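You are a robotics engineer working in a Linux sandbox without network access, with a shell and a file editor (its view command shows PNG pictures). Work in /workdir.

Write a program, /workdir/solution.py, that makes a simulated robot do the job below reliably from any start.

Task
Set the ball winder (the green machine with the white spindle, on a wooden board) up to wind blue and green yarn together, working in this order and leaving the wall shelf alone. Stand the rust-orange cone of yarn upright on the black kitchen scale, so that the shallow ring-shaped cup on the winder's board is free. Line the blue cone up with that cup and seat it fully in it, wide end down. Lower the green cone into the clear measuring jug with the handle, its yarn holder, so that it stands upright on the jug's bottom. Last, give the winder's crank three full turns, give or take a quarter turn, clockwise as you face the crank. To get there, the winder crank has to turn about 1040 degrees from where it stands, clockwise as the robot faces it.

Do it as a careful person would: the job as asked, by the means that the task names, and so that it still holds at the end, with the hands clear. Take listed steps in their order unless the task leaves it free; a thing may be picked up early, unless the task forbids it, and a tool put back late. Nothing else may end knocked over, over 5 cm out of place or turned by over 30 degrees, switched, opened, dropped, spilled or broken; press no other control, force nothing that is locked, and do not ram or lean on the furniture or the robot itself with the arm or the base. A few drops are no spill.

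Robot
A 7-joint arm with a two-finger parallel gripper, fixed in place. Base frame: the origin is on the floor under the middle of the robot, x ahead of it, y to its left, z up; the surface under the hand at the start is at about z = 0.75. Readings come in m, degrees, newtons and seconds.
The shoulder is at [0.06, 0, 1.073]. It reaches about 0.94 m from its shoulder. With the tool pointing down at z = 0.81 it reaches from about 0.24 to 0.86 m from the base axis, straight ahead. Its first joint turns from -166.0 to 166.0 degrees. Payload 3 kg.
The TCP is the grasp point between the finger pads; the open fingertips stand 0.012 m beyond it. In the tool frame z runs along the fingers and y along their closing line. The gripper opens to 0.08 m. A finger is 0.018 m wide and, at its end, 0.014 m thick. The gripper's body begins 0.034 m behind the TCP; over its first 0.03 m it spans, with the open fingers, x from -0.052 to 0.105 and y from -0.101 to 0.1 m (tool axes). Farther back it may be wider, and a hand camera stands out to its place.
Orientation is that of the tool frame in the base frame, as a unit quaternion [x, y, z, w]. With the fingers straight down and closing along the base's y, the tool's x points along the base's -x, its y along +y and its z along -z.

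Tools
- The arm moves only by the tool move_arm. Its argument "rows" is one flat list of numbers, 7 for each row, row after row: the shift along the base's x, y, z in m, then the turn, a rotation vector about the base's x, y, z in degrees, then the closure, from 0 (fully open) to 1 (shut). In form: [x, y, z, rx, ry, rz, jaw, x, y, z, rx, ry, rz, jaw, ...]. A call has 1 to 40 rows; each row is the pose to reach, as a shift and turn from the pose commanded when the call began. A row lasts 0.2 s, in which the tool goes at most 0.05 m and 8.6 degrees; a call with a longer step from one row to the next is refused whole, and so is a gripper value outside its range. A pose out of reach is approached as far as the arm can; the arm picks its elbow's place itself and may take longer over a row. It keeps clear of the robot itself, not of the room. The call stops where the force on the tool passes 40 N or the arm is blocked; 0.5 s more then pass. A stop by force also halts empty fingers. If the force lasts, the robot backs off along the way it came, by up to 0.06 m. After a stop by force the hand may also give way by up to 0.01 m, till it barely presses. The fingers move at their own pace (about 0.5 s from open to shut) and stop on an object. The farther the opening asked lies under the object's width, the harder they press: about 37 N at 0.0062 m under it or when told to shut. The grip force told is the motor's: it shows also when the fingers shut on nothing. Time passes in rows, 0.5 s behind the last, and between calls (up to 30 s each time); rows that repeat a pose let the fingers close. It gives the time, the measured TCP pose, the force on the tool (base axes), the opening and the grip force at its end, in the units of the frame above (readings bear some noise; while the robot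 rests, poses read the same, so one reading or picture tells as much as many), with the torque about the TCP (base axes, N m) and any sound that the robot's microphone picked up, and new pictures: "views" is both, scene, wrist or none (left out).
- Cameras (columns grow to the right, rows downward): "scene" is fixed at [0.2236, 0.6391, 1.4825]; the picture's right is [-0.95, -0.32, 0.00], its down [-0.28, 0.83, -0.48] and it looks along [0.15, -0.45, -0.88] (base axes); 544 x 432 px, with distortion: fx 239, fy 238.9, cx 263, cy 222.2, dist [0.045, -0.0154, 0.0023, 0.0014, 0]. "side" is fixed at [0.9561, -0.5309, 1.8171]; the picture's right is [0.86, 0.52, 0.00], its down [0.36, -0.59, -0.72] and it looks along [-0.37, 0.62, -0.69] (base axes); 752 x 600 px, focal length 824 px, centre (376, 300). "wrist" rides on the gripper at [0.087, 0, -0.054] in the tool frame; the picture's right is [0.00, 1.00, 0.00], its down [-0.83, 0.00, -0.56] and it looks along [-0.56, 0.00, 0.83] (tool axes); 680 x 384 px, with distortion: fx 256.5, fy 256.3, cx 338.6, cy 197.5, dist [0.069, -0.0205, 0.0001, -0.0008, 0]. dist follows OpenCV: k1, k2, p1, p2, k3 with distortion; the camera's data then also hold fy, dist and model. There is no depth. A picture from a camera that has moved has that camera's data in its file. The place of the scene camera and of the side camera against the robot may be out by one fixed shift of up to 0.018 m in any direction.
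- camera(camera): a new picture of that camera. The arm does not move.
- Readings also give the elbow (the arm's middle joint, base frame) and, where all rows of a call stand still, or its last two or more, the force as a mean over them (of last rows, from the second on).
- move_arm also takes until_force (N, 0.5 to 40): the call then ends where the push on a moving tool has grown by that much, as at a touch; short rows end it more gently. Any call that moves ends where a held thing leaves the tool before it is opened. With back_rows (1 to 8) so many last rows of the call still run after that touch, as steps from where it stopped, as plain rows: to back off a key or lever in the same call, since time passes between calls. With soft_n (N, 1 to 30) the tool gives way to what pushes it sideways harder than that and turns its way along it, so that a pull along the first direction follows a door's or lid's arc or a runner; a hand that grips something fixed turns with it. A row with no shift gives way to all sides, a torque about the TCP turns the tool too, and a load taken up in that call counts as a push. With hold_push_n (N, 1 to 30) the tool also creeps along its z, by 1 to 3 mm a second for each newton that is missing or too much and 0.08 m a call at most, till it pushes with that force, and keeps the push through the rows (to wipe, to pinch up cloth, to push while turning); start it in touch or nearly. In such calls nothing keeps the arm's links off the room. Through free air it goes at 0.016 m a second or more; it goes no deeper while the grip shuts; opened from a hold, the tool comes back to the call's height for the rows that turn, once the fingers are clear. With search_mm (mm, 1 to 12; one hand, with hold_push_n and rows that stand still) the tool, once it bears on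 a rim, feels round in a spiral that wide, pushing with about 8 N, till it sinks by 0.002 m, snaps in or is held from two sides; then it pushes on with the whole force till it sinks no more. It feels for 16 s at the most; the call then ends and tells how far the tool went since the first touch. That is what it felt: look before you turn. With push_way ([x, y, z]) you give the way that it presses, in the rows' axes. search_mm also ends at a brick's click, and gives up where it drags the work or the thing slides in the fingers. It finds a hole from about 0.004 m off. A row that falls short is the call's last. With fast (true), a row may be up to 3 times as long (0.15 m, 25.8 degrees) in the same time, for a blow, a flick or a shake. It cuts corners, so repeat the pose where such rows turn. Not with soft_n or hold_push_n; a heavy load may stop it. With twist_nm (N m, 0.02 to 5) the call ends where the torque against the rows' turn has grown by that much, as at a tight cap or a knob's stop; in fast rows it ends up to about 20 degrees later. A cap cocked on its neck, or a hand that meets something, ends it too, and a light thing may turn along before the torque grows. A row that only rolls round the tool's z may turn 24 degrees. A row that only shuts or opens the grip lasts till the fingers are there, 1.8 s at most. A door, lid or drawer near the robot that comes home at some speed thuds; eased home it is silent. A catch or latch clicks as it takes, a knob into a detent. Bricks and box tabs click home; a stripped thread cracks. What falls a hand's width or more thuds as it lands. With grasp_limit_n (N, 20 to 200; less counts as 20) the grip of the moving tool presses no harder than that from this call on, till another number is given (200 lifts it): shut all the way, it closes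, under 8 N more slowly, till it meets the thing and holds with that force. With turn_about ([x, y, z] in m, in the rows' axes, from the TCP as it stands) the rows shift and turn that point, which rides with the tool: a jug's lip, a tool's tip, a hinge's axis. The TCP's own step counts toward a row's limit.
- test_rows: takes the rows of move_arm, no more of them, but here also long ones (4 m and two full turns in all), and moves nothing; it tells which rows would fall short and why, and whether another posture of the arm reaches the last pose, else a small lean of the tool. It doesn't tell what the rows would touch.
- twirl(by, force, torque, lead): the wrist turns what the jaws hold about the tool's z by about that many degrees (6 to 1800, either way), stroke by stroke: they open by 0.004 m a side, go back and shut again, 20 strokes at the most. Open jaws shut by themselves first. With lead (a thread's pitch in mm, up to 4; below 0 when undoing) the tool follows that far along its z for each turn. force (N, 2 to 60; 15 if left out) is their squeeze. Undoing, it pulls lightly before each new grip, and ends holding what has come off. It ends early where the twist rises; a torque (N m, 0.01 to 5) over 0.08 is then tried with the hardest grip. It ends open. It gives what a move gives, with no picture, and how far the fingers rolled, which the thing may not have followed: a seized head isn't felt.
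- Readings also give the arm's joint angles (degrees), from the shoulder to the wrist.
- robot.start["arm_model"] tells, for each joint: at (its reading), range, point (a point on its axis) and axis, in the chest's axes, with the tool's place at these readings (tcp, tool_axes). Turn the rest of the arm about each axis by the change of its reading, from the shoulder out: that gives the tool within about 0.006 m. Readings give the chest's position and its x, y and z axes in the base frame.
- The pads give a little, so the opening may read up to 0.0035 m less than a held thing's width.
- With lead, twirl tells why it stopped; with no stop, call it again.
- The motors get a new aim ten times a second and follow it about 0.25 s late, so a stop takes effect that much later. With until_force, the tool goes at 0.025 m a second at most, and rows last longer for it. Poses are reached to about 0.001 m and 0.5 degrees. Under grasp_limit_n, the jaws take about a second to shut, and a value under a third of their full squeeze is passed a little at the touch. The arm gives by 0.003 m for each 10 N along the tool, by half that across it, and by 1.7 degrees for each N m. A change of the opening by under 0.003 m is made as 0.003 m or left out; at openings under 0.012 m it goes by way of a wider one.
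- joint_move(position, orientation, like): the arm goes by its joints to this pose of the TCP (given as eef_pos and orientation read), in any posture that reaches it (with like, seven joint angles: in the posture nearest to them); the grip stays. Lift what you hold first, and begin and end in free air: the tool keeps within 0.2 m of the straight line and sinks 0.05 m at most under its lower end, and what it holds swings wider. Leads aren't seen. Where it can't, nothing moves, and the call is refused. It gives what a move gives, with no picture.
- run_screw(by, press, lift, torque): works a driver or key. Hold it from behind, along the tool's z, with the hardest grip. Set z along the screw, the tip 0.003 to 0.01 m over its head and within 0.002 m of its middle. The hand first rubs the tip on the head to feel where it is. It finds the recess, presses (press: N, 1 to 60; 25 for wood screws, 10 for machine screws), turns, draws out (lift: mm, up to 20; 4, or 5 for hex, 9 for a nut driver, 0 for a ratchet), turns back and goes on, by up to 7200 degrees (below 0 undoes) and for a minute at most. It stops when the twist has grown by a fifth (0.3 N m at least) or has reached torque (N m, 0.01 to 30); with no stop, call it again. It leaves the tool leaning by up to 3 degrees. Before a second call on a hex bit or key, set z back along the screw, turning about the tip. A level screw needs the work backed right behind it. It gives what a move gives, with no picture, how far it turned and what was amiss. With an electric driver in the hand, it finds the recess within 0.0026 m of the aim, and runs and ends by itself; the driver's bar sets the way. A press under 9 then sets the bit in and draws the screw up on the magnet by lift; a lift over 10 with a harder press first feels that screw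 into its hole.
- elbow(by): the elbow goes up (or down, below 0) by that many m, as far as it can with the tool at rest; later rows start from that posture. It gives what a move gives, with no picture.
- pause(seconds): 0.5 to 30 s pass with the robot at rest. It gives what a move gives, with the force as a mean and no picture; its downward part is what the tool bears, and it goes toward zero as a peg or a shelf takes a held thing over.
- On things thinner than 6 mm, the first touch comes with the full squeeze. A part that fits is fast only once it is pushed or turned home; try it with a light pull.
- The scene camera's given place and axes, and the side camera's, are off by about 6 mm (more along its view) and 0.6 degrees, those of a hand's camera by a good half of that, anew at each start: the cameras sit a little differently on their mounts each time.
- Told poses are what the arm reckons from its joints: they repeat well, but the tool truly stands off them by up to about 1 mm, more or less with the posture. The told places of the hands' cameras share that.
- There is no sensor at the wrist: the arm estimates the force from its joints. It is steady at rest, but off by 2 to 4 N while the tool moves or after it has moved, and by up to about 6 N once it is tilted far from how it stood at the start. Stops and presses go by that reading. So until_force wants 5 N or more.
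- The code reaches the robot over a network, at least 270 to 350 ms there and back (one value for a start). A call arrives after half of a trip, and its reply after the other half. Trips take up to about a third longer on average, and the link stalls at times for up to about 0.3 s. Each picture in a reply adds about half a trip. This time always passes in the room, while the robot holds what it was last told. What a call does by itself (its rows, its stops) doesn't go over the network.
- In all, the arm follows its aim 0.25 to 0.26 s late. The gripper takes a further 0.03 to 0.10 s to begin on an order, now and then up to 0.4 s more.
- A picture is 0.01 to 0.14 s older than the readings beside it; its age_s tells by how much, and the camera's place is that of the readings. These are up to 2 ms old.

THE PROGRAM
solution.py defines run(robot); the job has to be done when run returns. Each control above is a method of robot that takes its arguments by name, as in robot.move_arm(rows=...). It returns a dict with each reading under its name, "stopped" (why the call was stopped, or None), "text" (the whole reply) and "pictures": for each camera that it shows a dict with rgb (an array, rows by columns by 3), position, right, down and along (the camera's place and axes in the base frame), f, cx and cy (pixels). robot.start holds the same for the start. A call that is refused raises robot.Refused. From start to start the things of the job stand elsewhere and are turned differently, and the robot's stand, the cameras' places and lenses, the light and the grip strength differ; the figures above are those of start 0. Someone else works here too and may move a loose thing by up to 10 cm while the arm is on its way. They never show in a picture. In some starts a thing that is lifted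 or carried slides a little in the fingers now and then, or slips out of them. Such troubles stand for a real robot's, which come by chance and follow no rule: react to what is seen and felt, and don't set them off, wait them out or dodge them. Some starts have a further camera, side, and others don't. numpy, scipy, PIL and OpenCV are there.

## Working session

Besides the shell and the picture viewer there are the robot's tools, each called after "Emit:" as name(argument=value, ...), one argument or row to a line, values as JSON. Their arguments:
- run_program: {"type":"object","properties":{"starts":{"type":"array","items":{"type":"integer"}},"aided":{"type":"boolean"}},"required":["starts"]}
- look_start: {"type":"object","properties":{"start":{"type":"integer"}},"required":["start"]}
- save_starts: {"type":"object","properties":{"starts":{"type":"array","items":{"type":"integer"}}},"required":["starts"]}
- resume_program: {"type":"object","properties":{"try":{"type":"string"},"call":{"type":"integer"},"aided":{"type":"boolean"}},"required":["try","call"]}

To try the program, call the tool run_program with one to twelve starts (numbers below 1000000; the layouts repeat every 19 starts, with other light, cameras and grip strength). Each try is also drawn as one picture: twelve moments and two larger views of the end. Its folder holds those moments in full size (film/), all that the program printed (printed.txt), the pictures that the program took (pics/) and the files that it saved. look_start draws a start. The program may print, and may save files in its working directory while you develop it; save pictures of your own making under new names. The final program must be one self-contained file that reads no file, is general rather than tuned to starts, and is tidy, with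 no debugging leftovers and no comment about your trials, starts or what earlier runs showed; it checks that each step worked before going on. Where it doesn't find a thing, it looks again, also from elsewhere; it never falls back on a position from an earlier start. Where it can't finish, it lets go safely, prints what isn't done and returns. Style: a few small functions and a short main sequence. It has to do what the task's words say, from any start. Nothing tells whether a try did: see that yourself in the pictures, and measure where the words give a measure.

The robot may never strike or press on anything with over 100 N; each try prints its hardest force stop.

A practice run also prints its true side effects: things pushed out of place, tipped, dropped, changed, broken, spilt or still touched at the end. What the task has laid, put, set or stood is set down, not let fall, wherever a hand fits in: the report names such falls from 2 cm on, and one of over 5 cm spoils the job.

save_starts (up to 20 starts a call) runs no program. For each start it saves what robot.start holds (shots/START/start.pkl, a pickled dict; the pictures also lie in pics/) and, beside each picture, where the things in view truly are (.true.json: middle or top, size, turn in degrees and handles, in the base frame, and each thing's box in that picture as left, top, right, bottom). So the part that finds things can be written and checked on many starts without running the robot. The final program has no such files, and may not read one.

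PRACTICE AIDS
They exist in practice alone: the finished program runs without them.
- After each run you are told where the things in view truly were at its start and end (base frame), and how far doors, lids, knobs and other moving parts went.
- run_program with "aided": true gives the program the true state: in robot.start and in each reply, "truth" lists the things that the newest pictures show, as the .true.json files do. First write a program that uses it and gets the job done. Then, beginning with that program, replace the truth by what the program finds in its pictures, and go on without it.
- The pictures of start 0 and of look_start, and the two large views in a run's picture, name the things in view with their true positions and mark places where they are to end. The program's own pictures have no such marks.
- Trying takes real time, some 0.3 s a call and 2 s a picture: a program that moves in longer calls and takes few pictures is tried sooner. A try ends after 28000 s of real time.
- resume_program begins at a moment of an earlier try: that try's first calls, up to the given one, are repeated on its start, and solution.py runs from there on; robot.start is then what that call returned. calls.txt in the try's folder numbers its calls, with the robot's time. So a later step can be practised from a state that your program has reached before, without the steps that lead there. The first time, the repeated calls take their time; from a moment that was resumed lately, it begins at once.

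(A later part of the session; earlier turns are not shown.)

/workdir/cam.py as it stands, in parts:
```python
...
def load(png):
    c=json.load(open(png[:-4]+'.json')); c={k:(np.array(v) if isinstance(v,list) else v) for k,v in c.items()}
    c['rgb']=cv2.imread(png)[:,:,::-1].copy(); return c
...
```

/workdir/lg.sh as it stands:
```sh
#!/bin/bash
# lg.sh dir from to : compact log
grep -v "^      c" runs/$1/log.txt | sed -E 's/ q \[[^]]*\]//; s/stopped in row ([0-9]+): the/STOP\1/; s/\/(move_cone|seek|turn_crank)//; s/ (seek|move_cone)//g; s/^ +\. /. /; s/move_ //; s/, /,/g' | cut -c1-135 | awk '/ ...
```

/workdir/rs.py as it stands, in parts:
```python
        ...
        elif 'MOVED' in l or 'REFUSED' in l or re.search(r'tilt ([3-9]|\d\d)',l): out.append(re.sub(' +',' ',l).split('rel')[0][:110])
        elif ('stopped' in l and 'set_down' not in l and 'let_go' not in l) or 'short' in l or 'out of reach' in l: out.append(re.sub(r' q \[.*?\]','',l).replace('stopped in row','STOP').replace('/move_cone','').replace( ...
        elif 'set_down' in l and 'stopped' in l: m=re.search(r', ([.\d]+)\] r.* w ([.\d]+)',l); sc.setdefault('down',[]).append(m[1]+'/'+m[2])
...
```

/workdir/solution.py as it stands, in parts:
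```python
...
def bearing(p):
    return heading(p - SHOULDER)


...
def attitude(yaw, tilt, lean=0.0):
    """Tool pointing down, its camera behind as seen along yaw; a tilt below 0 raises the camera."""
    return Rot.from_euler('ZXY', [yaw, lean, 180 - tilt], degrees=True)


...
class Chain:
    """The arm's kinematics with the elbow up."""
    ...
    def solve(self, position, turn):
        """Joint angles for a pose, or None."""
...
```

Emit:
run_program(
  starts=[2,3,4,5,6,7],
  aided=true,
)

```text
start 2: the program ran to its end; ended at 403 s after 183 calls; force stops 0; side effects: none; picture: runs/017_start2/film.png
truly, at the start (base frame, m): cone of yarn middle [0.935, -0.08, 0.825], turned -90.0 degrees; kitchen scale pan top [0.758, 0.48, 0.768], turned -90.0 degrees; cone of yarn middle [0.417, 0.212, 0.809], turned 18.0 degrees; cone cup of the ball winder top [0.935, -0.08, 0.766], turned -90.0 degrees; cone of yarn middle [0.576, 0.181, 0.809], turned -54.0 degrees; dye jug top [0.484, 0.454, 0.754], turned 176.0 degrees; winder crank middle [0.676, -0.099, 0.83], turned to 40.0 degrees (shut 0.0, open 360.0); measuring jug middle [0.47, 0.455, 0.822], turned 176.0 degrees
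truly, at the end (base frame, m): cone of yarn middle [0.755, 0.479, 0.827], turned -61.0 degrees; kitchen scale pan top [0.758, 0.48, 0.768], turned -90.0 degrees; cone of yarn middle [0.936, -0.086, 0.828], turned 11.0 degrees; cone cup of the ball winder top [0.935, -0.08, 0.766], turned -90.0 degrees; cone of yarn middle [0.482, 0.453, 0.813], turned -76.0 degrees; dye jug top [0.484, 0.454, 0.754], turned 175.0 degrees; winder crank middle [0.676, -0.091, 0.835], turned to 1101.3 degrees (shut 0.0, open 360.0); winder spindle middle [0.785, -0.08, 0.838], turned to 5506.6 degrees (shut 0.0, open 360.0); counter key middle [0.65, 0.032, 0.807], slid to -0.0 (shut 0.0, open 0.005); lap loom middle [0.81, -0.31, 0.767], turned -90.0 degrees; row counter middle [0.65, 0.05, 0.775], turned -90.0 degrees; number wheel middle [0.646, 0.054, 0.777], turned to -0.0 degrees (shut 0.0, open 360.0); yellow weft row middle [0.822, -0.31, 0.781], slid to 0.06 (shut 0.0, open 0.09); stirring stick middle [0.865, 0.047, 1.235], turned -90.0 degrees; weaving comb middle [0.81, 0.06, 0.755], turned -90.0 degrees; tape measure middle [0.94, -0.1, 1.263], turned -90.0 degrees
truly, parts that move: winder crank turns from 0 (shut) to 360 (open) degrees: 40 at the start, 40 to 1101.3 on the way, 1101.3 at the end; counter key slides from 0 (shut) to 5 (open) mm: -0 at the start, -0 to -0 on the way, -0 at the end; kitchen scale tare button slides from 0 (shut) to 2 (open) mm: -0 at the start, -0 to -0 on the way, -0 at the end; number wheel turns from 0 (shut) to 360 (open) degrees: -0 at the start, -0 to -0 on the way, -0 at the end; winder spindle turns from 0 (shut) to 360 (open) degrees: 200 at the start, 200 to 5506.6 on the way, 5506.6 at the end; mister trigger turns from 0 (shut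) to 20 (open) degrees: -0 at the start, -0 to -0 on the way, -0 at the end; yellow weft row slides from 0 (shut) to 90 (open) mm: 60 at the start, 60 to 60 on the way, 60 at the end; button box lid turns from 0 (shut) to 100 (open) degrees: -0 at the start, -0 to -0 on the way, -0 at the end
done: rust cone onto the scale
done: blue cone into the cup
done: green cone into the jug
done: three turns of the crank
calls 183 pics 44 clock 402.6 cpu 31

start 3: the program ran to its end; ended at 500 s after 214 calls; force stops 1, the hardest at 40 N; side effects: none; picture: runs/017_start3/film.png
truly, at the start (base frame, m): cone of yarn middle [0.859, 0.392, 0.825], turned -45.0 degrees; kitchen scale pan top [0.338, 0.663, 0.768], turned -45.0 degrees; cone of yarn middle [0.535, 0.161, 0.809], turned 79.0 degrees; cone cup of the ball winder top [0.859, 0.392, 0.766], turned -45.0 degrees; cone of yarn middle [0.296, 0.212, 0.809], turned -111.0 degrees; dye jug top [0.157, 0.416, 0.754], turned -132.0 degrees; winder crank middle [0.689, 0.196, 0.83], turned to 40.0 degrees (shut 0.0, open 360.0); measuring jug middle [0.147, 0.405, 0.822], turned -132.0 degrees; kitchen scale tare button middle [0.303, 0.551, 0.769], slid to -0.0 (shut 0.0, open 0.002); index card middle [0.421, 0.449, 0.75], turned -45.0 degrees; kitchen scale middle [0.325, 0.651, 0.759], turned -45.0 degrees; ink pad middle [0.516, 0.558, 0.758], turned -45.0 degrees; cone of yarn middle [0.543, 0.727, 1.289], turned -45.0 degrees; counter key middle [0.578, 0.27, 0.807], slid to -0.0 (shut 0.0, open 0.005); glass storage jar middle [0.636, 0.636, 1.312], turned -45.0 degrees; number wheel middle [0.56, 0.283, 0.777], turned to -0.0 degrees (shut 0.0, open 360.0)
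truly, at the end (base frame, m): cone of yarn middle [0.336, 0.663, 0.827], turned -14.0 degrees; kitchen scale pan top [0.338, 0.663, 0.768], turned -45.0 degrees; cone of yarn middle [0.858, 0.394, 0.825], turned 116.0 degrees; cone cup of the ball winder top [0.859, 0.392, 0.766], turned -45.0 degrees; cone of yarn middle [0.156, 0.415, 0.813], turned -107.0 degrees; dye jug top [0.157, 0.417, 0.754], turned -132.0 degrees; winder crank middle [0.68, 0.205, 0.837], turned to 1091.4 degrees (shut 0.0, open 360.0); winder spindle middle [0.753, 0.286, 0.838], turned to 5457.2 degrees (shut 0.0, open 360.0); counter key middle [0.578, 0.27, 0.807], slid to -0.0 (shut 0.0, open 0.005); lap loom middle [0.934, 0.141, 0.767], turned -45.0 degrees; row counter middle [0.566, 0.283, 0.775], turned -45.0 degrees; yellow weft row middle [0.943, 0.15, 0.781], slid to 0.06 (shut 0.0, open 0.09); weaving comb middle [0.672, 0.403, 0.755], turned -45.0 degrees; stirring stick middle [0.719, 0.433, 1.235], turned -45.0 degrees; rubber stamp middle [0.643, 0.516, 0.789], turned -45.0 degrees; folded calico middle [0.993, -0.11, 0.755], its own corners [[0.883, -0.09, 0.753], [1.009, -0.219, 0.754], [1.015, -0.216, 0.759], [0.887, -0.089, 0.759]], 54% lying open
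truly, parts that move: winder crank turns from 0 (shut) to 360 (open) degrees: 40 at the start, 40 to 1091.4 on the way, 1091.4 at the end; kitchen scale tare button slides from 0 (shut) to 2 (open) mm: -0 at the start, -0 to -0 on the way, -0 at the end; counter key slides from 0 (shut) to 5 (open) mm: -0 at the start, -0 to -0 on the way, -0 at the end; number wheel turns from 0 (shut) to 360 (open) degrees: -0 at the start, -0 to -0 on the way, -0 at the end; mister trigger turns from 0 (shut) to 20 (open) degrees: -0 at the start, -0 to -0 on the way, -0 at the end; winder spindle turns from 0 (shut) to 360 (open) degrees: 200 at the start, 200 to 5457.2 on the way, 5457.2 at the end; yellow weft row slides from 0 (shut) to 90 (open) mm: 60 at the start, 60 to 60 on the way, 60 at the end; carder feed roller turns from 0 (shut) to 360 (open) degrees: 0 at the start, 0 to 0 on the way, 0 at the end
done: rust cone onto the scale
done: blue cone into the cup
done: green cone into the jug
done: three turns of the crank
calls 214 pics 46 clock 499.0 cpu 36

start 4: the program ran to its end; ended at 203 s after 102 calls; force stops 0; side effects: none; picture: runs/017_start4/film.png
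truly, at the start (base frame, m): cone of yarn middle [0.788, 0.463, 0.825], turned -45.0 degrees; kitchen scale pan top [0.267, 0.734, 0.768], turned -45.0 degrees; cone of yarn middle [0.532, 0.221, 0.809], turned -147.0 degrees; cone cup of the ball winder top [0.788, 0.463, 0.766], turned -45.0 degrees; cone of yarn middle [0.112, 0.357, 0.809], turned 154.0 degrees; dye jug top [0.271, 0.424, 0.754], turned -70.0 degrees; winder crank middle [0.619, 0.267, 0.83], turned to 40.0 degrees (shut 0.0, open 360.0); counter key middle [0.508, 0.341, 0.807], slid to -0.0 (shut 0.0, open 0.005); number wheel middle [0.489, 0.354, 0.777], turned to -0.0 degrees (shut 0.0, open 360.0); row counter middle [0.495, 0.354, 0.775], turned -45.0 degrees; measuring jug middle [0.276, 0.41, 0.822], turned -70.0 degrees; winder spindle middle [0.682, 0.357, 0.838], turned to 200.0 degrees (shut 0.0, open 360.0)
truly, at the end (base frame, m): cone of yarn middle [0.268, 0.732, 0.827], turned 47.0 degrees; kitchen scale pan top [0.267, 0.734, 0.768], turned -45.0 degrees; cone of yarn middle [0.532, 0.221, 0.809], turned -147.0 degrees; cone cup of the ball winder top [0.788, 0.463, 0.766], turned -45.0 degrees; cone of yarn middle [0.112, 0.357, 0.809], turned 154.0 degrees; dye jug top [0.271, 0.424, 0.754], turned -70.0 degrees; winder crank middle [0.619, 0.267, 0.83], turned to 40.0 degrees (shut 0.0, open 360.0); counter key middle [0.508, 0.341, 0.807], slid to -0.0 (shut 0.0, open 0.005); number wheel middle [0.489, 0.354, 0.777], turned to -0.0 degrees (shut 0.0, open 360.0); row counter middle [0.495, 0.354, 0.775], turned -45.0 degrees; measuring jug middle [0.276, 0.41, 0.822], turned -70.0 degrees; winder spindle middle [0.682, 0.357, 0.838], turned to 200.0 degrees (shut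 0.0, open 360.0); index card middle [0.35, 0.52, 0.75], turned -45.0 degrees; stirring stick middle [0.649, 0.504, 1.235], turned -45.0 degrees; weaving comb middle [0.601, 0.474, 0.755], turned -45.0 degrees
truly, parts that move: winder crank turns from 0 (shut) to 360 (open) degrees: 40 at the start, 40 to 40 on the way, 40 at the end; counter key slides from 0 (shut) to 5 (open) mm: -0 at the start, -0 to -0 on the way, -0 at the end; number wheel turns from 0 (shut) to 360 (open) degrees: -0 at the start, -0 to -0 on the way, -0 at the end; winder spindle turns from 0 (shut) to 360 (open) degrees: 200 at the start, 200 to 200 on the way, 200 at the end; kitchen scale tare button slides from 0 (shut) to 2 (open) mm: -0 at the start, -0 to -0 on the way, -0 at the end; yellow weft row slides from 0 (shut) to 90 (open) mm: 60 at the start, 60 to 60 on the way, 60 at the end; button box lid turns from 0 (shut) to 100 (open) degrees: -0 at the start, -0 to -0 on the way, -0 at the end; carder feed roller turns from 0 (shut) to 360 (open) degrees: 0 at the start, 0 to 0 on the way, 0 at the end
done: rust cone onto the scale
stopped, the blue cone would not stand in its place; not done: blue cone into the cup; green cone into the jug; three turns of the crank
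calls 102 pics 41 clock 203.0 cpu 27

start 5: the program ran to its end; ended at 428 s after 192 calls; force stops 1, the hardest at 40 N; side effects: none; picture: runs/017_start5/film.png
truly, at the start (base frame, m): cone of yarn middle [0.859, 0.392, 0.825], turned -45.0 degrees; kitchen scale pan top [0.338, 0.663, 0.768], turned -45.0 degrees; cone of yarn middle [0.444, 0.044, 0.809], turned -115.0 degrees; cone cup of the ball winder top [0.859, 0.392, 0.766], turned -45.0 degrees; cone of yarn middle [0.371, 0.244, 0.809], turned 52.0 degrees; dye jug top [0.233, 0.316, 0.754], turned 172.0 degrees; winder crank middle [0.689, 0.196, 0.83], turned to 40.0 degrees (shut 0.0, open 360.0); counter key middle [0.578, 0.27, 0.807], slid to -0.0 (shut 0.0, open 0.005); measuring jug middle [0.218, 0.318, 0.822], turned 172.0 degrees; number wheel middle [0.56, 0.283, 0.777], turned to -0.0 degrees (shut 0.0, open 360.0); row counter middle [0.566, 0.283, 0.775], turned -45.0 degrees
truly, at the end (base frame, m): cone of yarn middle [0.339, 0.662, 0.827], turned -13.0 degrees; kitchen scale pan top [0.338, 0.663, 0.768], turned -45.0 degrees; cone of yarn middle [0.858, 0.396, 0.825], turned -6.0 degrees; cone cup of the ball winder top [0.859, 0.392, 0.766], turned -45.0 degrees; cone of yarn middle [0.233, 0.316, 0.813], turned 19.0 degrees; dye jug top [0.233, 0.317, 0.754], turned 171.0 degrees; winder crank middle [0.682, 0.203, 0.836], turned to 1098.1 degrees (shut 0.0, open 360.0); winder spindle middle [0.753, 0.286, 0.838], turned to 5490.7 degrees (shut 0.0, open 360.0); counter key middle [0.578, 0.27, 0.807], slid to -0.0 (shut 0.0, open 0.005); lap loom middle [0.933, 0.141, 0.767], turned -45.0 degrees; row counter middle [0.566, 0.283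, 0.775], turned -45.0 degrees; yellow weft row middle [0.942, 0.15, 0.781], slid to 0.06 (shut 0.0, open 0.09); number wheel middle [0.56, 0.283, 0.777], turned to -0.0 degrees (shut 0.0, open 360.0); weaving comb middle [0.672, 0.403, 0.755], turned -45.0 degrees; stirring stick middle [0.719, 0.433, 1.235], turned -45.0 degrees; folded calico middle [0.993, -0.11, 0.755], its own corners [[0.883, -0.09, 0.753], [1.009, -0.219, 0.754], [1.015, -0.216, 0.759], [0.887, -0.089, 0.759]], 54% lying open
truly, parts that move: winder crank turns from 0 (shut) to 360 (open) degrees: 40 at the start, 40 to 1098.1 on the way, 1098.1 at the end; counter key slides from 0 (shut) to 5 (open) mm: -0 at the start, -0 to -0 on the way, -0 at the end; number wheel turns from 0 (shut) to 360 (open) degrees: -0 at the start, -0 to -0 on the way, -0 at the end; kitchen scale tare button slides from 0 (shut) to 2 (open) mm: -0 at the start, -0 to -0 on the way, -0 at the end; winder spindle turns from 0 (shut) to 360 (open) degrees: 200 at the start, 200 to 5490.7 on the way, 5490.7 at the end; carder feed roller turns from 0 (shut) to 360 (open) degrees: 0 at the start, 0 to 0 on the way, 0 at the end; yellow weft row slides from 0 (shut) to 90 (open) mm: 60 at the start, 60 to 60 on the way, 60 at the end
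done: rust cone onto the scale
done: blue cone into the cup
done: green cone into the jug
done: three turns of the crank
calls 192 pics 47 clock 427.4 cpu 30

start 6: the program ran to its end; ended at 358 s after 165 calls; force stops 0; side effects: none; picture: runs/017_start6/film.png
truly, at the start (base frame, m): cone of yarn middle [0.835, 0.02, 0.825], turned -90.0 degrees; kitchen scale pan top [0.658, 0.58, 0.768], turned -90.0 degrees; cone of yarn middle [0.41, 0.221, 0.809], turned -132.0 degrees; cone cup of the ball winder top [0.835, 0.02, 0.766], turned -90.0 degrees; cone of yarn middle [0.359, 0.334, 0.809], turned 143.0 degrees; dye jug top [0.399, 0.549, 0.754], turned 173.0 degrees; winder crank middle [0.576, 0.001, 0.83], turned to 40.0 degrees (shut 0.0, open 360.0); counter key middle [0.55, 0.132, 0.807], slid to -0.0 (shut 0.0, open 0.005); number wheel middle [0.546, 0.154, 0.777], turned to -0.0 degrees (shut 0.0, open 360.0); row counter middle [0.55, 0.15, 0.775], turned -90.0 degrees; measuring jug middle [0.385, 0.551, 0.822], turned 173.0 degrees; index card middle [0.565, 0.37, 0.75], turned -90.0 degrees; kitchen scale tare button middle [0.554, 0.525, 0.769], slid to -0.0 (shut 0.0, open 0.002)
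truly, at the end (base frame, m): cone of yarn middle [0.657, 0.579, 0.827], turned -48.0 degrees; kitchen scale pan top [0.658, 0.58, 0.768], turned -90.0 degrees; cone of yarn middle [0.837, 0.02, 0.825], turned -92.0 degrees; cone cup of the ball winder top [0.835, 0.02, 0.766], turned -90.0 degrees; cone of yarn middle [0.4, 0.549, 0.813], turned 134.0 degrees; dye jug top [0.399, 0.549, 0.754], turned 173.0 degrees; winder crank middle [0.576, 0.009, 0.835], turned to 1100.9 degrees (shut 0.0, open 360.0); winder spindle middle [0.685, 0.02, 0.838], turned to 5504.7 degrees (shut 0.0, open 360.0); counter key middle [0.55, 0.132, 0.807], slid to -0.0 (shut 0.0, open 0.005); row counter middle [0.55, 0.15, 0.775], turned -90.0 degrees; number wheel middle [0.546, 0.154, 0.777], turned to -0.0 degrees (shut 0.0, open 360.0); weaving comb middle [0.71, 0.16, 0.755], turned -90.0 degrees; lap loom middle [0.71, -0.21, 0.767], turned -90.0 degrees; yellow weft row middle [0.722, -0.21, 0.781], slid to 0.06 (shut 0.0, open 0.09); stirring stick middle [0.765, 0.147, 1.235], turned -90.0 degrees; rubber stamp middle [0.77, 0.26, 0.789], turned -90.0 degrees
truly, parts that move: winder crank turns from 0 (shut) to 360 (open) degrees: 40 at the start, 40 to 1100.9 on the way, 1100.9 at the end; counter key slides from 0 (shut) to 5 (open) mm: -0 at the start, -0 to -0 on the way, -0 at the end; number wheel turns from 0 (shut) to 360 (open) degrees: -0 at the start, -0 to -0 on the way, -0 at the end; kitchen scale tare button slides from 0 (shut) to 2 (open) mm: -0 at the start, -0 to -0 on the way, -0 at the end; winder spindle turns from 0 (shut) to 360 (open) degrees: 200 at the start, 200 to 5504.7 on the way, 5504.7 at the end; button box lid turns from 0 (shut) to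 100 (open) degrees: -0 at the start, -0 to -0 on the way, -0 at the end; yellow weft row slides from 0 (shut) to 90 (open) mm: 60 at the start, 60 to 60 on the way, 60 at the end; carder feed roller turns from 0 (shut) to 360 (open) degrees: 0 at the start, 0 to 0 on the way, 0 at the end
done: rust cone onto the scale
done: blue cone into the cup
done: green cone into the jug
done: three turns of the crank
calls 165 pics 39 clock 357.4 cpu 26

start 7: the program ran to its end; ended at 422 s after 189 calls; force stops 0; side effects: none; picture: runs/017_start7/film.png
truly, at the start (base frame, m): cone of yarn middle [0.859, 0.392, 0.825], turned -45.0 degrees; kitchen scale pan top [0.338, 0.663, 0.768], turned -45.0 degrees; cone of yarn middle [0.569, 0.15, 0.809], turned 86.0 degrees; cone cup of the ball winder top [0.859, 0.392, 0.766], turned -45.0 degrees; cone of yarn middle [0.349, 0.298, 0.809], turned -86.0 degrees; dye jug top [0.158, 0.408, 0.754], turned -6.0 degrees; winder crank middle [0.689, 0.196, 0.83], turned to 40.0 degrees (shut 0.0, open 360.0); counter key middle [0.578, 0.27, 0.807], slid to -0.0 (shut 0.0, open 0.005); number wheel middle [0.56, 0.283, 0.777], turned to -0.0 degrees (shut 0.0, open 360.0); row counter middle [0.566, 0.283, 0.775], turned -45.0 degrees; winder spindle middle [0.753, 0.286, 0.838], turned to 200.0 degrees (shut 0.0, open 360.0)
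truly, at the end (base frame, m): cone of yarn middle [0.34, 0.663, 0.827], turned -14.0 degrees; kitchen scale pan top [0.338, 0.663, 0.768], turned -45.0 degrees; cone of yarn middle [0.858, 0.393, 0.825], turned -179.0 degrees; cone cup of the ball winder top [0.859, 0.392, 0.766], turned -45.0 degrees; cone of yarn middle [0.158, 0.408, 0.813], turned -53.0 degrees; dye jug top [0.158, 0.408, 0.754], turned -6.0 degrees; winder crank middle [0.683, 0.202, 0.836], turned to 1099.2 degrees (shut 0.0, open 360.0); winder spindle middle [0.753, 0.286, 0.838], turned to 5496.1 degrees (shut 0.0, open 360.0); counter key middle [0.578, 0.27, 0.807], slid to -0.0 (shut 0.0, open 0.005); lap loom middle [0.933, 0.141, 0.767], turned -45.0 degrees; row counter middle [0.566, 0.283, 0.775], turned -45.0 degrees; number wheel middle [0.56, 0.283, 0.777], turned to -0.0 degrees (shut 0.0, open 360.0); yellow weft row middle [0.942, 0.15, 0.781], slid to 0.06 (shut 0.0, open 0.09); weaving comb middle [0.672, 0.403, 0.755], turned -45.0 degrees; stirring stick middle [0.719, 0.433, 1.235], turned -45.0 degrees; folded calico middle [0.993, -0.11, 0.755], its own corners [[0.883, -0.09, 0.753], [1.009, -0.219, 0.754], [1.015, -0.216, 0.759], [0.887, -0.089, 0.759]], 54% lying open
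truly, parts that move: winder crank turns from 0 (shut) to 360 (open) degrees: 40 at the start, 40 to 1099.2 on the way, 1099.2 at the end; counter key slides from 0 (shut) to 5 (open) mm: -0 at the start, -0 to -0 on the way, -0 at the end; number wheel turns from 0 (shut) to 360 (open) degrees: -0 at the start, -0 to -0 on the way, -0 at the end; winder spindle turns from 0 (shut) to 360 (open) degrees: 200 at the start, 200 to 5496.1 on the way, 5496.1 at the end; kitchen scale tare button slides from 0 (shut) to 2 (open) mm: -0 at the start, -0 to -0 on the way, -0 at the end; yellow weft row slides from 0 (shut) to 90 (open) mm: 60 at the start, 60 to 60 on the way, 60 at the end; carder feed roller turns from 0 (shut) to 360 (open) degrees: 0 at the start, 0 to 0 on the way, 0 at the end
done: rust cone onto the scale
done: blue cone into the cup
done: green cone into the jug
done: three turns of the crank
calls 189 pics 45 clock 421.8 cpu 30
```

```bash
cd /workdir; python3 rs.py 017; ./lg.sh 017_start4 45 70
```

```text
== 017_start2 calls 183 pics 44 clock 402.6 cpu 31 | winds 1 picks 4
   pan 0.49 0.67 | jug 0.17 0.33 | margin 7.29 15.0 | down 0.861/0.0535 0.86/0.0564 0.861/0.0515 | cup 0.47 0.49 | knob 0.32 0.5
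   9 joint_move REFUSED it found no way there; nothing moved
   55 t121 29 carry/deliver [0.787,0.094,0.87] r0.73 tw181 ti-34 w 0.0535 F [0.4,3.2,1.5]  out of reach,approached as far as the arm can: 
   56 t123 9 carry/deliver [0.786,0.094,0.872] r0.73 tw181 ti-34 w 0.0535 F [0.8,2.6,0.6]  out of reach,approached as far as the arm can: 
   57 t125 9 carry/deliver [0.784,0.094,0.884] r0.73 tw181 ti-34 w 0.0535 F [1.6,1.6,0.5]  out of reach,approached as far as the arm can: 
   58 t126 22 put_aside [0.784,0.095,0.895] r0.73 tw181 ti-34 w 0.0535 F [0.4,2.6,0.7]  out of reach,approached as far as the arm can: row
   61 t134 4 rise/let_go/put_aside [0.782,0.094,0.91] r0.73 tw180 ti-34 w 0.0799 F [2.1,1.6,2.1]  out of reach,approached as far as the ar
   62 t136 2 rise [0.779,0.094,0.929] r0.73 tw180 ti-36 w 0.0799 F [0.9,2.6,2.0]  out of reach,approached as far as the arm can: row 1 (ro
    cone [0.783 0.108 0.815] tilt 12 yaw 16.0 
    cone [ 0.934 -0.083 0.85 ] tilt 9 yaw 11.0 
    cone [ 0.936 -0.086 0.828] tilt 6 yaw 11.0 
== 017_start3 calls 214 pics 46 clock 499.0 cpu 36 | winds 4 picks 3
   pan 0.43 0.76 | jug 0.0 0.0 | margin 2.21 13.37 | down 0.862/0.0532 0.858/0.0534 0.862/0.051 | cup 0.56 0.59 | knob 0.44 0.48
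   9 joint_move REFUSED it found no way there; nothing moved
   10 t15 7 swing/travel/sweep [-0.091,0.268,1.15] r0.31 tw-0 ti-8 w 0.08 F [0.6,-1.2,-0.3]  out of reach,approached as far as the arm can
   58 t138 30 carry/deliver [0.615,0.405,0.871] r0.69 tw175 ti-32 w 0.0534 F [-1.6,2.6,-2.1]  out of reach,approached as far as the arm ca
   65 t155 13 travel/move_to/look_down [0.815,0.375,0.941] r0.84 tw189 ti-32 w 0.08 F [-1.7,2.1,-0.5]  out of reach,approached as far as t
   67 t157 12 travel/move_to/look_down [0.796,0.366,0.942] r0.82 tw188 ti-32 w 0.08 F [-2.1,2.8,-0.9]  out of reach,approached as far as t
   69 t159 11 travel/move_to/look_down [0.762,0.352,0.943] r0.79 tw187 ti-31 w 0.08 F [-2.6,1.7,-0.5]  out of reach,approached as far as t
   71 t162 10 travel/move_to/look_down [0.718,0.331,0.945] r0.74 tw186 ti-31 w 0.08 F [-1.6,1.3,-0.9]  out of reach,approached as far as t
   73 t164 9 travel/move_to/look_down [0.605,0.276,0.946] r0.61 tw185 ti-30 w 0.08 F [-0.7,0.9,-0.3]  out of reach,approached as far as th
   121 t265 7 wind/turn_crank [0.688,0.173,0.789] r0.65 tw29 ti20 w 0.0158 F [6.6,-1.3,-0.8] STOP 1: the force on the tool changed by as m
   150 t341 7 wind/turn_crank [0.679,0.182,0.772] r0.64 tw28 ti20 w 0.0158 F [-4.8,1.4,-1.2] STOP 7: the force on the tool changed by as m
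   181 t420 7 wind/turn_crank [0.681,0.182,0.77] r0.65 tw27 ti20 w 0.0148 F [2.0,0.2,-0.9] STOP 6: the force on the tool changed by as muc
== 017_start4 calls 102 pics 41 clock 203.0 cpu 27 | winds 0 picks 1
   pan 0.44 0.8 | jug 0.24 | margin 16.66 16.66 | down 0.862/0.0533 | cup 0.72 0.72
== 017_start5 calls 192 pics 47 clock 427.4 cpu 30 | winds 2 picks 3
   pan 0.44 0.8 | jug 0.33 0.38 | margin -0.05 13.83 | down 0.861/0.0533 0.859/0.0536 0.861/0.0511 | cup 0.55 0.6 | knob 0.56 0.75
    MOVED measuring jug [0.218 0.318 0.822] -> [0.218 0.32 0.822]
   145 t314 4 wind/turn_crank [0.674,0.189,0.772] r0.64 tw28 ti20 w 0.0259 F [-0.6,0.3,3.7] STOP 1: the force on the tool changed by as mu
== 017_start6 calls 165 pics 39 clock 357.4 cpu 26 | winds 1 picks 3
   pan 0.46 0.8 | jug 0.16 0.25 | margin 9.34 15.59 | down 0.861/0.0537 0.858/0.0537 0.861/0.0513 | cup 0.56 0.7 | knob 0.38 0.45
   9 joint_move REFUSED it found no way there; nothing moved
   162 t355 6 travel/move_to/look_down [0.56,0.003,0.962] r0.50 tw-0 ti20 w 0.0799 F [-1.8,-2.2,-0.2]  out of reach,approached as far as t
   164 t357 5 travel/move_to/look_down [0.56,0.003,0.963] r0.50 tw-0 ti20 w 0.0799 F [-1.6,-2.3,1.1]  out of reach,approached as far as th
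== 017_start7 calls 189 pics 45 clock 421.8 cpu 30 | winds 2 picks 3
   pan 0.43 0.79 | jug 0.22 0.23 | margin -3.0 15.97 | down 0.861/0.0529 0.858/0.054 0.861/0.0511 | cup 0.6 0.7 | knob 0.52 0.54
   124 t262 7 wind/turn_crank [0.686,0.174,0.786] r0.65 tw29 ti20 w 0.0158 F [7.6,-5.4,-1.4] STOP 1: the force on the tool changed by as m
45 t100 5 travel/move_to/look_down [0.137,0.595,1.04] r0.60 tw180 ti-34 w 0.08 F [-1.8,-1.3,-0.1]  
46 t103 joint 0 swing/travel/move_to [0.566,0.322,1.04] r0.60 tw180 ti-34 w 0.08 F [-1.0,0.7,-1.5]  
47 t107 11 travel/move_to/look_down [0.752,0.439,0.95] r0.82 tw180 ti-34 w 0.08 F [0.0,-0.2,-0.8]  
48 PIC 17 look_down . cup 0.72 . margin 69.34 1.0
49 t110 10 move_to/look_down [0.493,0.203,1.01] r0.48 tw180 ti-34 w 0.08 F [1.2,0.8,-0.4]  
50 PIC 18 look_down . margin 39.95 1.0
51 t113 4 move_to/look_down [0.4,0.263,1.01] r0.43 tw180 ti-34 w 0.08 F [0.9,-0.6,-2.2]  
52 PIC 19 look_down . stand 0.9 0.86 . stand 0.57 0.63 . margin 20.74 3.0
53 t116 4 travel/move_to/pick [0.4,0.263,1.04] r0.43 tw180 ti-34 w 0.08 F [-0.8,1.4,-1.3]   . margin 23.74 3.0
54 t119 12 move_to/look_down [0.753,0.44,0.949] r0.82 tw180 ti-34 w 0.08 F [-0.3,-0.7,-2.3]  
55 PIC 20 look_down . cup 0.72 . margin 68.93 1.0
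56 t123 10 move_to/look_down [0.493,0.202,1.011] r0.48 tw180 ti-34 w 0.08 F [-1.0,1.1,-2.4]  
57 PIC 21 look_down . margin 39.56 1.0
58 t125 4 move_to/look_down [0.399,0.263,1.01] r0.43 tw180 ti-34 w 0.08 F [0.2,1.0,-0.2]  
59 PIC 22 look_down . stand 0.9 0.88 . stand 0.57 0.66 . margin 20.66 3.0
60 t128 4 travel/move_to/pick [0.4,0.263,1.04] r0.43 tw180 ti-34 w 0.08 F [0.4,0.1,-2.4]   . margin 24.02 3.0
61 t131 12 move_to/look_down [0.752,0.439,0.948] r0.82 tw180 ti-34 w 0.08 F [-1.0,1.7,-0.5]  
62 PIC 23 look_down . cup 0.72 . margin 68.79 1.0
63 t135 10 move_to/look_down [0.493,0.202,1.011] r0.48 tw180 ti-34 w 0.08 F [-1.8,1.5,-1.7]  
64 PIC 24 look_down . margin 39.43 1.0
65 t138 4 move_to/look_down [0.399,0.263,1.01] r0.43 tw180 ti-34 w 0.08 F [-0.1,0.8,0.5]  
66 PIC 25 look_down . stand 0.91 0.87 . stand 0.6 0.64 . margin 20.7 3.0
67 t140 4 travel/move_to/pick [0.4,0.263,1.04] r0.43 tw180 ti-34 w 0.08 F [-0.9,1.0,-1.9]   . margin 24.02 3.0
68 t144 12 move_to/look_down [0.752,0.439,0.949] r0.82 tw180 ti-34 w 0.08 F [0.8,0.1,-3.4]  
69 PIC 26 look_down . cup 0.73 . margin 68.86 1.0
70 t147 10 move_to/look_down [0.493,0.202,1.011] r0.48 tw180 ti-34 w 0.08 F [-0.5,-0.6,-0.1]  
```

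```bash
cd /workdir; sed -n '/^5[0-9] /,/^9[0-9] /p' runs/017_start2/log.txt | cut -c1-330 | sed 's/out of reach, approached as far as the arm can/OOR/; s/\/move_cone//; s/, /,/g' | awk 'NR<=75'
```

```text
50 t105 move_ 7 move_to/pick [0.416,0.211,0.902] r0.41 tw160 ti-33 w 0.0795 F [0.9,2.3,3.5] q [-48,-11,93,169,27,-18,-171]  
51 PIC 20 still_there pick move_cone
      cone [0.755 0.479 0.827] tilt 0 yaw -61.0 rel [339. 268. -75.]
      cone [0.417 0.212 0.809] tilt 0 yaw 18.0 rel [  1.   1. -93.]
      cone [0.576 0.181 0.809] tilt 0 yaw -54.0 rel [160. -30. -93.]
      crank 40.0
        . stand 0.83 0.92
52 t110 move_ 4 pick [0.416,0.211,0.842] r0.41 tw160 ti-33 w 0.0795 F [1.4,3.5,2.3] q [-90,-23,129,167,1,-29,-146]  
53 PIC 21 still_there pick move_cone
      cone [0.755 0.479 0.827] tilt 0 yaw -61.0 rel [339. 268. -15.]
      cone [0.417 0.212 0.809] tilt 0 yaw 18.0 rel [  1.   1. -33.]
      cone [0.576 0.181 0.809] tilt 0 yaw -54.0 rel [160. -30. -33.]
      crank 40.0
        . stand 0.76 0.83
54 t112 move_ 4 grip/pick [0.416,0.211,0.842] r0.41 tw160 ti-33 w 0.0535 F [0.6,3.0,2.0] q [-89,-23,129,167,1,-29,-146]  
55 t121 move_ 29 carry/deliver [0.787,0.094,0.87] r0.73 tw181 ti-34 w 0.0535 F [0.4,3.2,1.5] q [-164,-57,159,61,-149,-33,-20]  OOR: row 22 (row 22: joint 1,6 at its end (1 is at the shoulder); short by 0.04 m and 1.0 degrees)
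56 t123 move_ 9 carry/deliver [0.786,0.094,0.872] r0.73 tw181 ti-34 w 0.0535 F [0.8,2.6,0.6] q [-164,-57,159,61,-149,-33,-20]  OOR: row 1 (row 1: joint 1,6 at its end (1 is at the shoulder); short by 0.017 m and 1.0 degrees)
57 t125 move_ 9 carry/deliver [0.784,0.094,0.884] r0.73 tw181 ti-34 w 0.0535 F [1.6,1.6,0.5] q [-164,-55,159,63,-148,-33,-21]  OOR: row 1 (row 1: joint 1,6 at its end (1 is at the shoulder); short by 0.026 m and 1.0 degrees)
        . margin 21.38 1.0
58 t126 move_ 22 put_aside [0.784,0.095,0.895] r0.73 tw181 ti-34 w 0.0535 F [0.4,2.6,0.7] q [-163,-54,158,63,-148,-34,-21]  OOR: row 1 (row 1: joint 1,6 at its end (1 is at the shoulder); short by 0.023 m and 0.0 degrees)
59 t129 move_ 5 let_go/put_aside [0.783,0.095,0.854] r0.73 tw180 ti-34 w 0.0535 F [1.3,3.0,1.3] q [-164,-57,159,65,-145,-29,-24] stopped in row 2: the force on the tool changed by as much as was asked; the com 
60 t131 move_ 4 grip/let_go/put_aside [0.783,0.095,0.854] r0.73 tw180 ti-34 w 0.0799 F [1.1,3.7,2.9] q [-163,-57,159,65,-145,-29,-24]  
61 t134 move_ 4 rise/let_go/put_aside [0.782,0.094,0.91] r0.73 tw180 ti-34 w 0.0799 F [2.1,1.6,2.1] q [-163,-52,159,64,-151,-34,-18]  OOR: row 3 (row 3: joint 1,6 at its end (1 is at the shoulder); short by 0.03 m and 1.0 degrees)
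62 t136 move_ 2 rise [0.779,0.094,0.929] r0.73 tw180 ti-36 w 0.0799 F [0.9,2.6,2.0] q [-162,-49,159,66,-151,-33,-20]  OOR: row 1 (row 1: joint 1,6 at its end (1 is at the shoulder); short by 0.011 m and 1.0 degrees)
        . margin 26.63 3.0
63 t138 move_ 9 travel/move_to/look_down [0.655,0.078,1.04] r0.60 tw180 ti-35 w 0.0799 F [0.2,3.9,1.9] q [-134,-22,128,103,-139,-32,-36]  
64 t141 joint 0 swing/travel/move_to [0.699,0.085,1.252] r0.64 tw176 ti-68 w 0.0799 F [0.6,4.1,3.6] q [-70,-10,64,118,-74,-12,-104]  
65 t144 joint 0 swing/travel/move_to [0.657,-0.055,1.04] r0.60 tw180 ti-34 w 0.0799 F [1.2,2.4,1.9] q [-28,1,23,136,-2,9,-179]  
66 t147 move_ 11 travel/move_to/look_down [0.892,-0.076,0.95] r0.84 tw180 ti-34 w 0.0799 F [1.7,1.7,2.1] q [-16,48,13,78,-20,22,-168]  
67 PIC 22 look_down seek move_cone
      cone [0.755 0.479 0.827] tilt 0 yaw -61.0 rel [-137.  556. -123.]
      cone [0.783 0.108 0.815] tilt 12 yaw 16.0 rel [-109.  184. -135.]
      cone [0.576 0.181 0.809] tilt 0 yaw -54.0 rel [-316.  258. -141.]
      crank 40.0
        . cup 0.76
        . margin 75.45 1.0
68 t150 move_ 7 move_to/look_down/seek [0.74,0.089,1.01] r0.69 tw180 ti-34 w 0.0799 F [0.5,2.1,2.2] q [-15,18,21,118,-22,11,-163]  
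69 PIC 23 look_down seek move_cone
      cone [0.755 0.479 0.827] tilt 0 yaw -61.0 rel [  15.  390. -184.]
      cone [0.783 0.108 0.815] tilt 12 yaw 16.0 rel [  43.   19. -196.]
      cone [0.576 0.181 0.809] tilt 0 yaw -54.0 rel [-164.   92. -201.]
      crank 40.0
        . margin 91.06 1.0
70 t152 move_ 4 move_to/look_down/seek [0.669,0.178,1.01] r0.63 tw180 ti-34 w 0.0799 F [0.9,2.0,1.9] q [-13,11,27,129,-22,8,-163]  
71 PIC 24 look_down seek move_cone
      cone [0.755 0.479 0.827] tilt 0 yaw -61.0 rel [  86.  301. -183.]
      cone [0.783 0.108 0.815] tilt 12 yaw 16.0 rel [ 114.  -70. -195.]
      cone [0.576 0.181 0.809] tilt 0 yaw -54.0 rel [ -93.    3. -201.]
      crank 40.0
        . stand 0.91 0.77
        . stand 0.54 0.74
        . margin 42.71 1.0
72 t156 move_ 6 move_to/pick [0.78,0.12,0.901] r0.73 tw180 ti-33 w 0.0799 F [1.5,2.5,1.5] q [-3,36,10,107,-29,6,-158]  
73 PIC 25 still_there pick move_cone
      cone [0.755 0.479 0.827] tilt 0 yaw -61.0 rel [-25. 360. -74.]
      cone [0.783 0.108 0.815] tilt 12 yaw 16.0 rel [  3. -11. -86.]
      cone [0.576 0.181 0.809] tilt 0 yaw -54.0 rel [-204.   62.  -92.]
      crank 40.0
        . stand 0.83 0.82
74 t160 move_ 4 pick [0.781,0.12,0.843] r0.73 tw180 ti-33 w 0.0799 F [0.6,1.9,2.6] q [2,43,4,104,-32,0,-154]  
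75 PIC 26 still_there pick move_cone
      cone [0.755 0.479 0.827] tilt 0 yaw -61.0 rel [-26. 359. -16.]
      cone [0.783 0.108 0.815] tilt 12 yaw 16.0 rel [  2. -12. -28.]
      cone [0.576 0.181 0.809] tilt 0 yaw -54.0 rel [-205.   61.  -34.]
      crank 40.0
        . stand 0.78 0.71
76 t162 move_ 4 grip/pick [0.781,0.12,0.845] r0.73 tw180 ti-33 w 0.0564 F [0.9,3.5,4.6] q [2,42,4,104,-32,1,-154]  
77 t167 move_ 10 carry/deliver [0.934,-0.081,0.88] r0.88 tw190 ti-33 w 0.0564 F [0.7,3.2,0.1] q [-19,67,23,56,-22,28,-184]  
78 PIC 27 deliver move_cone
      cone [0.755 0.479 0.827] tilt 0 yaw -61.0 rel [-178.  560.  -53.]
      cone [ 0.934 -0.083  0.85 ] tilt 9 yaw 11.0 rel [  1.  -2. -30.]
      cone [0.576 0.181 0.809] tilt 0 yaw -54.0 rel [-358.  262.  -71.]
      crank 40.0
        . cup 0.47
79 t169 move_ 4 set_down/deliver [0.934,-0.08,0.86] r0.88 tw190 ti-33 w 0.0564 F [1.1,2.8,2.6] q [-19,70,23,54,-22,28,-184] stopped in row 3: the force on the tool changed by as much as was asked; the com 
```

```bash
cd /workdir; grep -E '^(5[5-9]|6[0-9]|7[0-5]) ' runs/017_start3/log.txt | cut -c1-400 | sed 's/out of reach, approached as far as the arm can/OOR/; s/\/move_cone//; s/, /,/g'; python3 - <<'E'
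import pickle
s=pickle.load(open('shots/0/start.pkl','rb'))
print(s['arm_model']['range'], s['arm_model']['at'])
E
```

```text
55 t128 move_ 4 pick [0.534,0.161,0.842] r0.50 tw160 ti-33 w 0.08 F [-1.1,-0.2,0.0] q [-112,-28,134,152,-8,-22,-140]  
56 PIC 20 still_there pick move_cone
57 t130 move_ 4 grip/pick [0.534,0.161,0.842] r0.50 tw160 ti-33 w 0.0534 F [-0.9,0.2,0.2] q [-112,-28,134,152,-8,-21,-140]  
58 t138 move_ 30 carry/deliver [0.615,0.405,0.871] r0.69 tw175 ti-32 w 0.0534 F [-1.6,2.6,-2.1] q [-123,-36,164,114,45,1,-209]  OOR: row 16 (row 16: joint 3,7 at its end (1 is at the shoulder); short by 0.005 m and 3.0 degrees)
59 t142 move_ 11 carry/deliver [0.858,0.394,0.903] r0.89 tw190 ti-33 w 0.0534 F [-2.2,0.5,-1.8] q [-145,-69,161,47,34,35,-206]  
60 PIC 21 deliver move_cone
61 t146 move_ 4 set_down/deliver [0.858,0.394,0.858] r0.89 tw190 ti-33 w 0.0534 F [-3.9,1.6,0.2] q [-143,-76,155,42,44,35,-209] stopped in row 3: the force on the tool changed by as much as was asked; the com 
62 t148 move_ 4 grip/set_down/deliver [0.858,0.394,0.858] r0.89 tw190 ti-33 w 0.08 F [-3.2,1.8,0.2] q [-143,-76,155,42,44,35,-209]  
63 t152 move_ 3 set_down/deliver [0.858,0.394,0.918] r0.89 tw190 ti-33 w 0.08 F [-1.3,1.8,-1.0] q [-141,-69,153,47,43,38,-209]  
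64 t154 move_ 2 rise [0.858,0.394,0.941] r0.89 tw190 ti-33 w 0.08 F [-1.5,1.0,-0.5] q [-141,-67,152,48,43,40,-208]  
65 t155 move_ 13 travel/move_to/look_down [0.815,0.375,0.941] r0.84 tw189 ti-32 w 0.08 F [-1.7,2.1,-0.5] q [-142,-51,164,73,32,28,-209]  OOR: row 3 (row 3: joint 3,7 at its end (1 is at the shoulder); short by 0.026 m and 1.0 degrees)
66 PIC 22 look_down seek move_cone
67 t157 move_ 12 travel/move_to/look_down [0.796,0.366,0.942] r0.82 tw188 ti-32 w 0.08 F [-2.1,2.8,-0.9] q [-140,-47,163,80,33,25,-210]  OOR: row 2 (row 2: joint 3,7 at its end (1 is at the shoulder); short by 0.013 m and 1.0 degrees)
68 PIC 23 look_down seek move_cone
69 t159 move_ 11 travel/move_to/look_down [0.762,0.352,0.943] r0.79 tw187 ti-31 w 0.08 F [-2.6,1.7,-0.5] q [-139,-40,164,92,30,20,-208]  OOR: row 3 (row 3: joint 3,7 at its end (1 is at the shoulder); short by 0.038 m and 1.0 degrees)
70 PIC 24 look_down seek move_cone
71 t162 move_ 10 travel/move_to/look_down [0.718,0.331,0.945] r0.74 tw186 ti-31 w 0.08 F [-1.6,1.3,-0.9] q [-136,-32,163,105,31,15,-210]  OOR: row 3 (row 3: joint 3,7 at its end (1 is at the shoulder); short by 0.025 m and 1.0 degrees)
72 PIC 25 look_down seek move_cone
73 t164 move_ 9 travel/move_to/look_down [0.605,0.276,0.946] r0.61 tw185 ti-30 w 0.08 F [-0.7,0.9,-0.3] q [-132,-15,163,132,30,4,-210]  OOR: row 5 (row 5: joint 3,7 at its end (1 is at the shoulder); short by 0.012 m and 1.0 degrees)
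74 PIC 26 look_down seek move_cone
75 t167 move_ 6 travel/move_to/look_down [0.596,0.27,1.04] r0.60 tw186 ti-30 w 0.08 F [-1.1,2.0,0.8] q [-117,-2,144,134,4,15,-190]  
[[-164.0, 164.0], [-99.0, 99.0], [-164.0, 164.0], [6.0, 174.0], [-164.0, 164.0], [-33.0, 179.0], [-209.0, 119.0]] [35.46, -11.04, 0.22, 129.62, 0.03, 61.44, 35.69]
```

```bash
cd /workdir; cat > c26.py <<'E'
import re,glob,pickle,numpy as np
import solution as s
from solution import *
import matplotlib; matplotlib.use('Agg'); import matplotlib.pyplot as plt
ch=Chain(pickle.load(open('shots/0/start.pkl','rb'))); ch.limits[5,0]-=0.5; ch.limits[3,1]+=0.3
D=[]
for d in sorted(glob.glob('runs/01[2-9]_*')):
    prev=None
    for l in open(d+'/log.txt'):
        m=re.match(r'(\d+) t\d+ (\w+) \d+ (\S+) \[(.*?)\] r(\S+) tw(\S+) ti(\S+) .* q \[(.*?)\]',l)
        if not m: continue
        q=np.array(eval(m[8])); p=np.array(eval(m[4]))
        if prev is not None and m[2]!='joint' and 'wind' not in m[3] and 'grip' not in m[3]:
            qq=ch.solve(p,attitude(bearing(p)+float(m[6]),float(m[7])))
            if qq is not None: D.append((*np.degrees(qq),prev[2],q[2],float(m[6]),float(m[5])))
        prev=q
D=np.array(D); k=np.abs(D[:,7])<30
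fig,ax=plt.subplots(1,2,figsize=(14,6))
for a,(i,j) in zip(ax,((3,5),(6,1))):
    c=a.scatter(D[k,i],D[k,j],c=np.abs(D[k,8])-np.abs(D[k,7]),cmap='jet',vmin=-10,vmax=50,s=18); a.set_xlabel(f'q{i+1}'); a.set_ylabel(f'q{j+1}')
plt.colorbar(c); plt.tight_layout(); plt.savefig('v/a.png',dpi=70)
E
python3 c26.py
```

```text
Traceback (most recent call last):
  File "/workdir/c26.py", line 4, in <module>
    import matplotlib; matplotlib.use('Agg'); import matplotlib.pyplot as plt
    ^^^^^^^^^^^^^^^^^
ModuleNotFoundError: No module named 'matplotlib'
```

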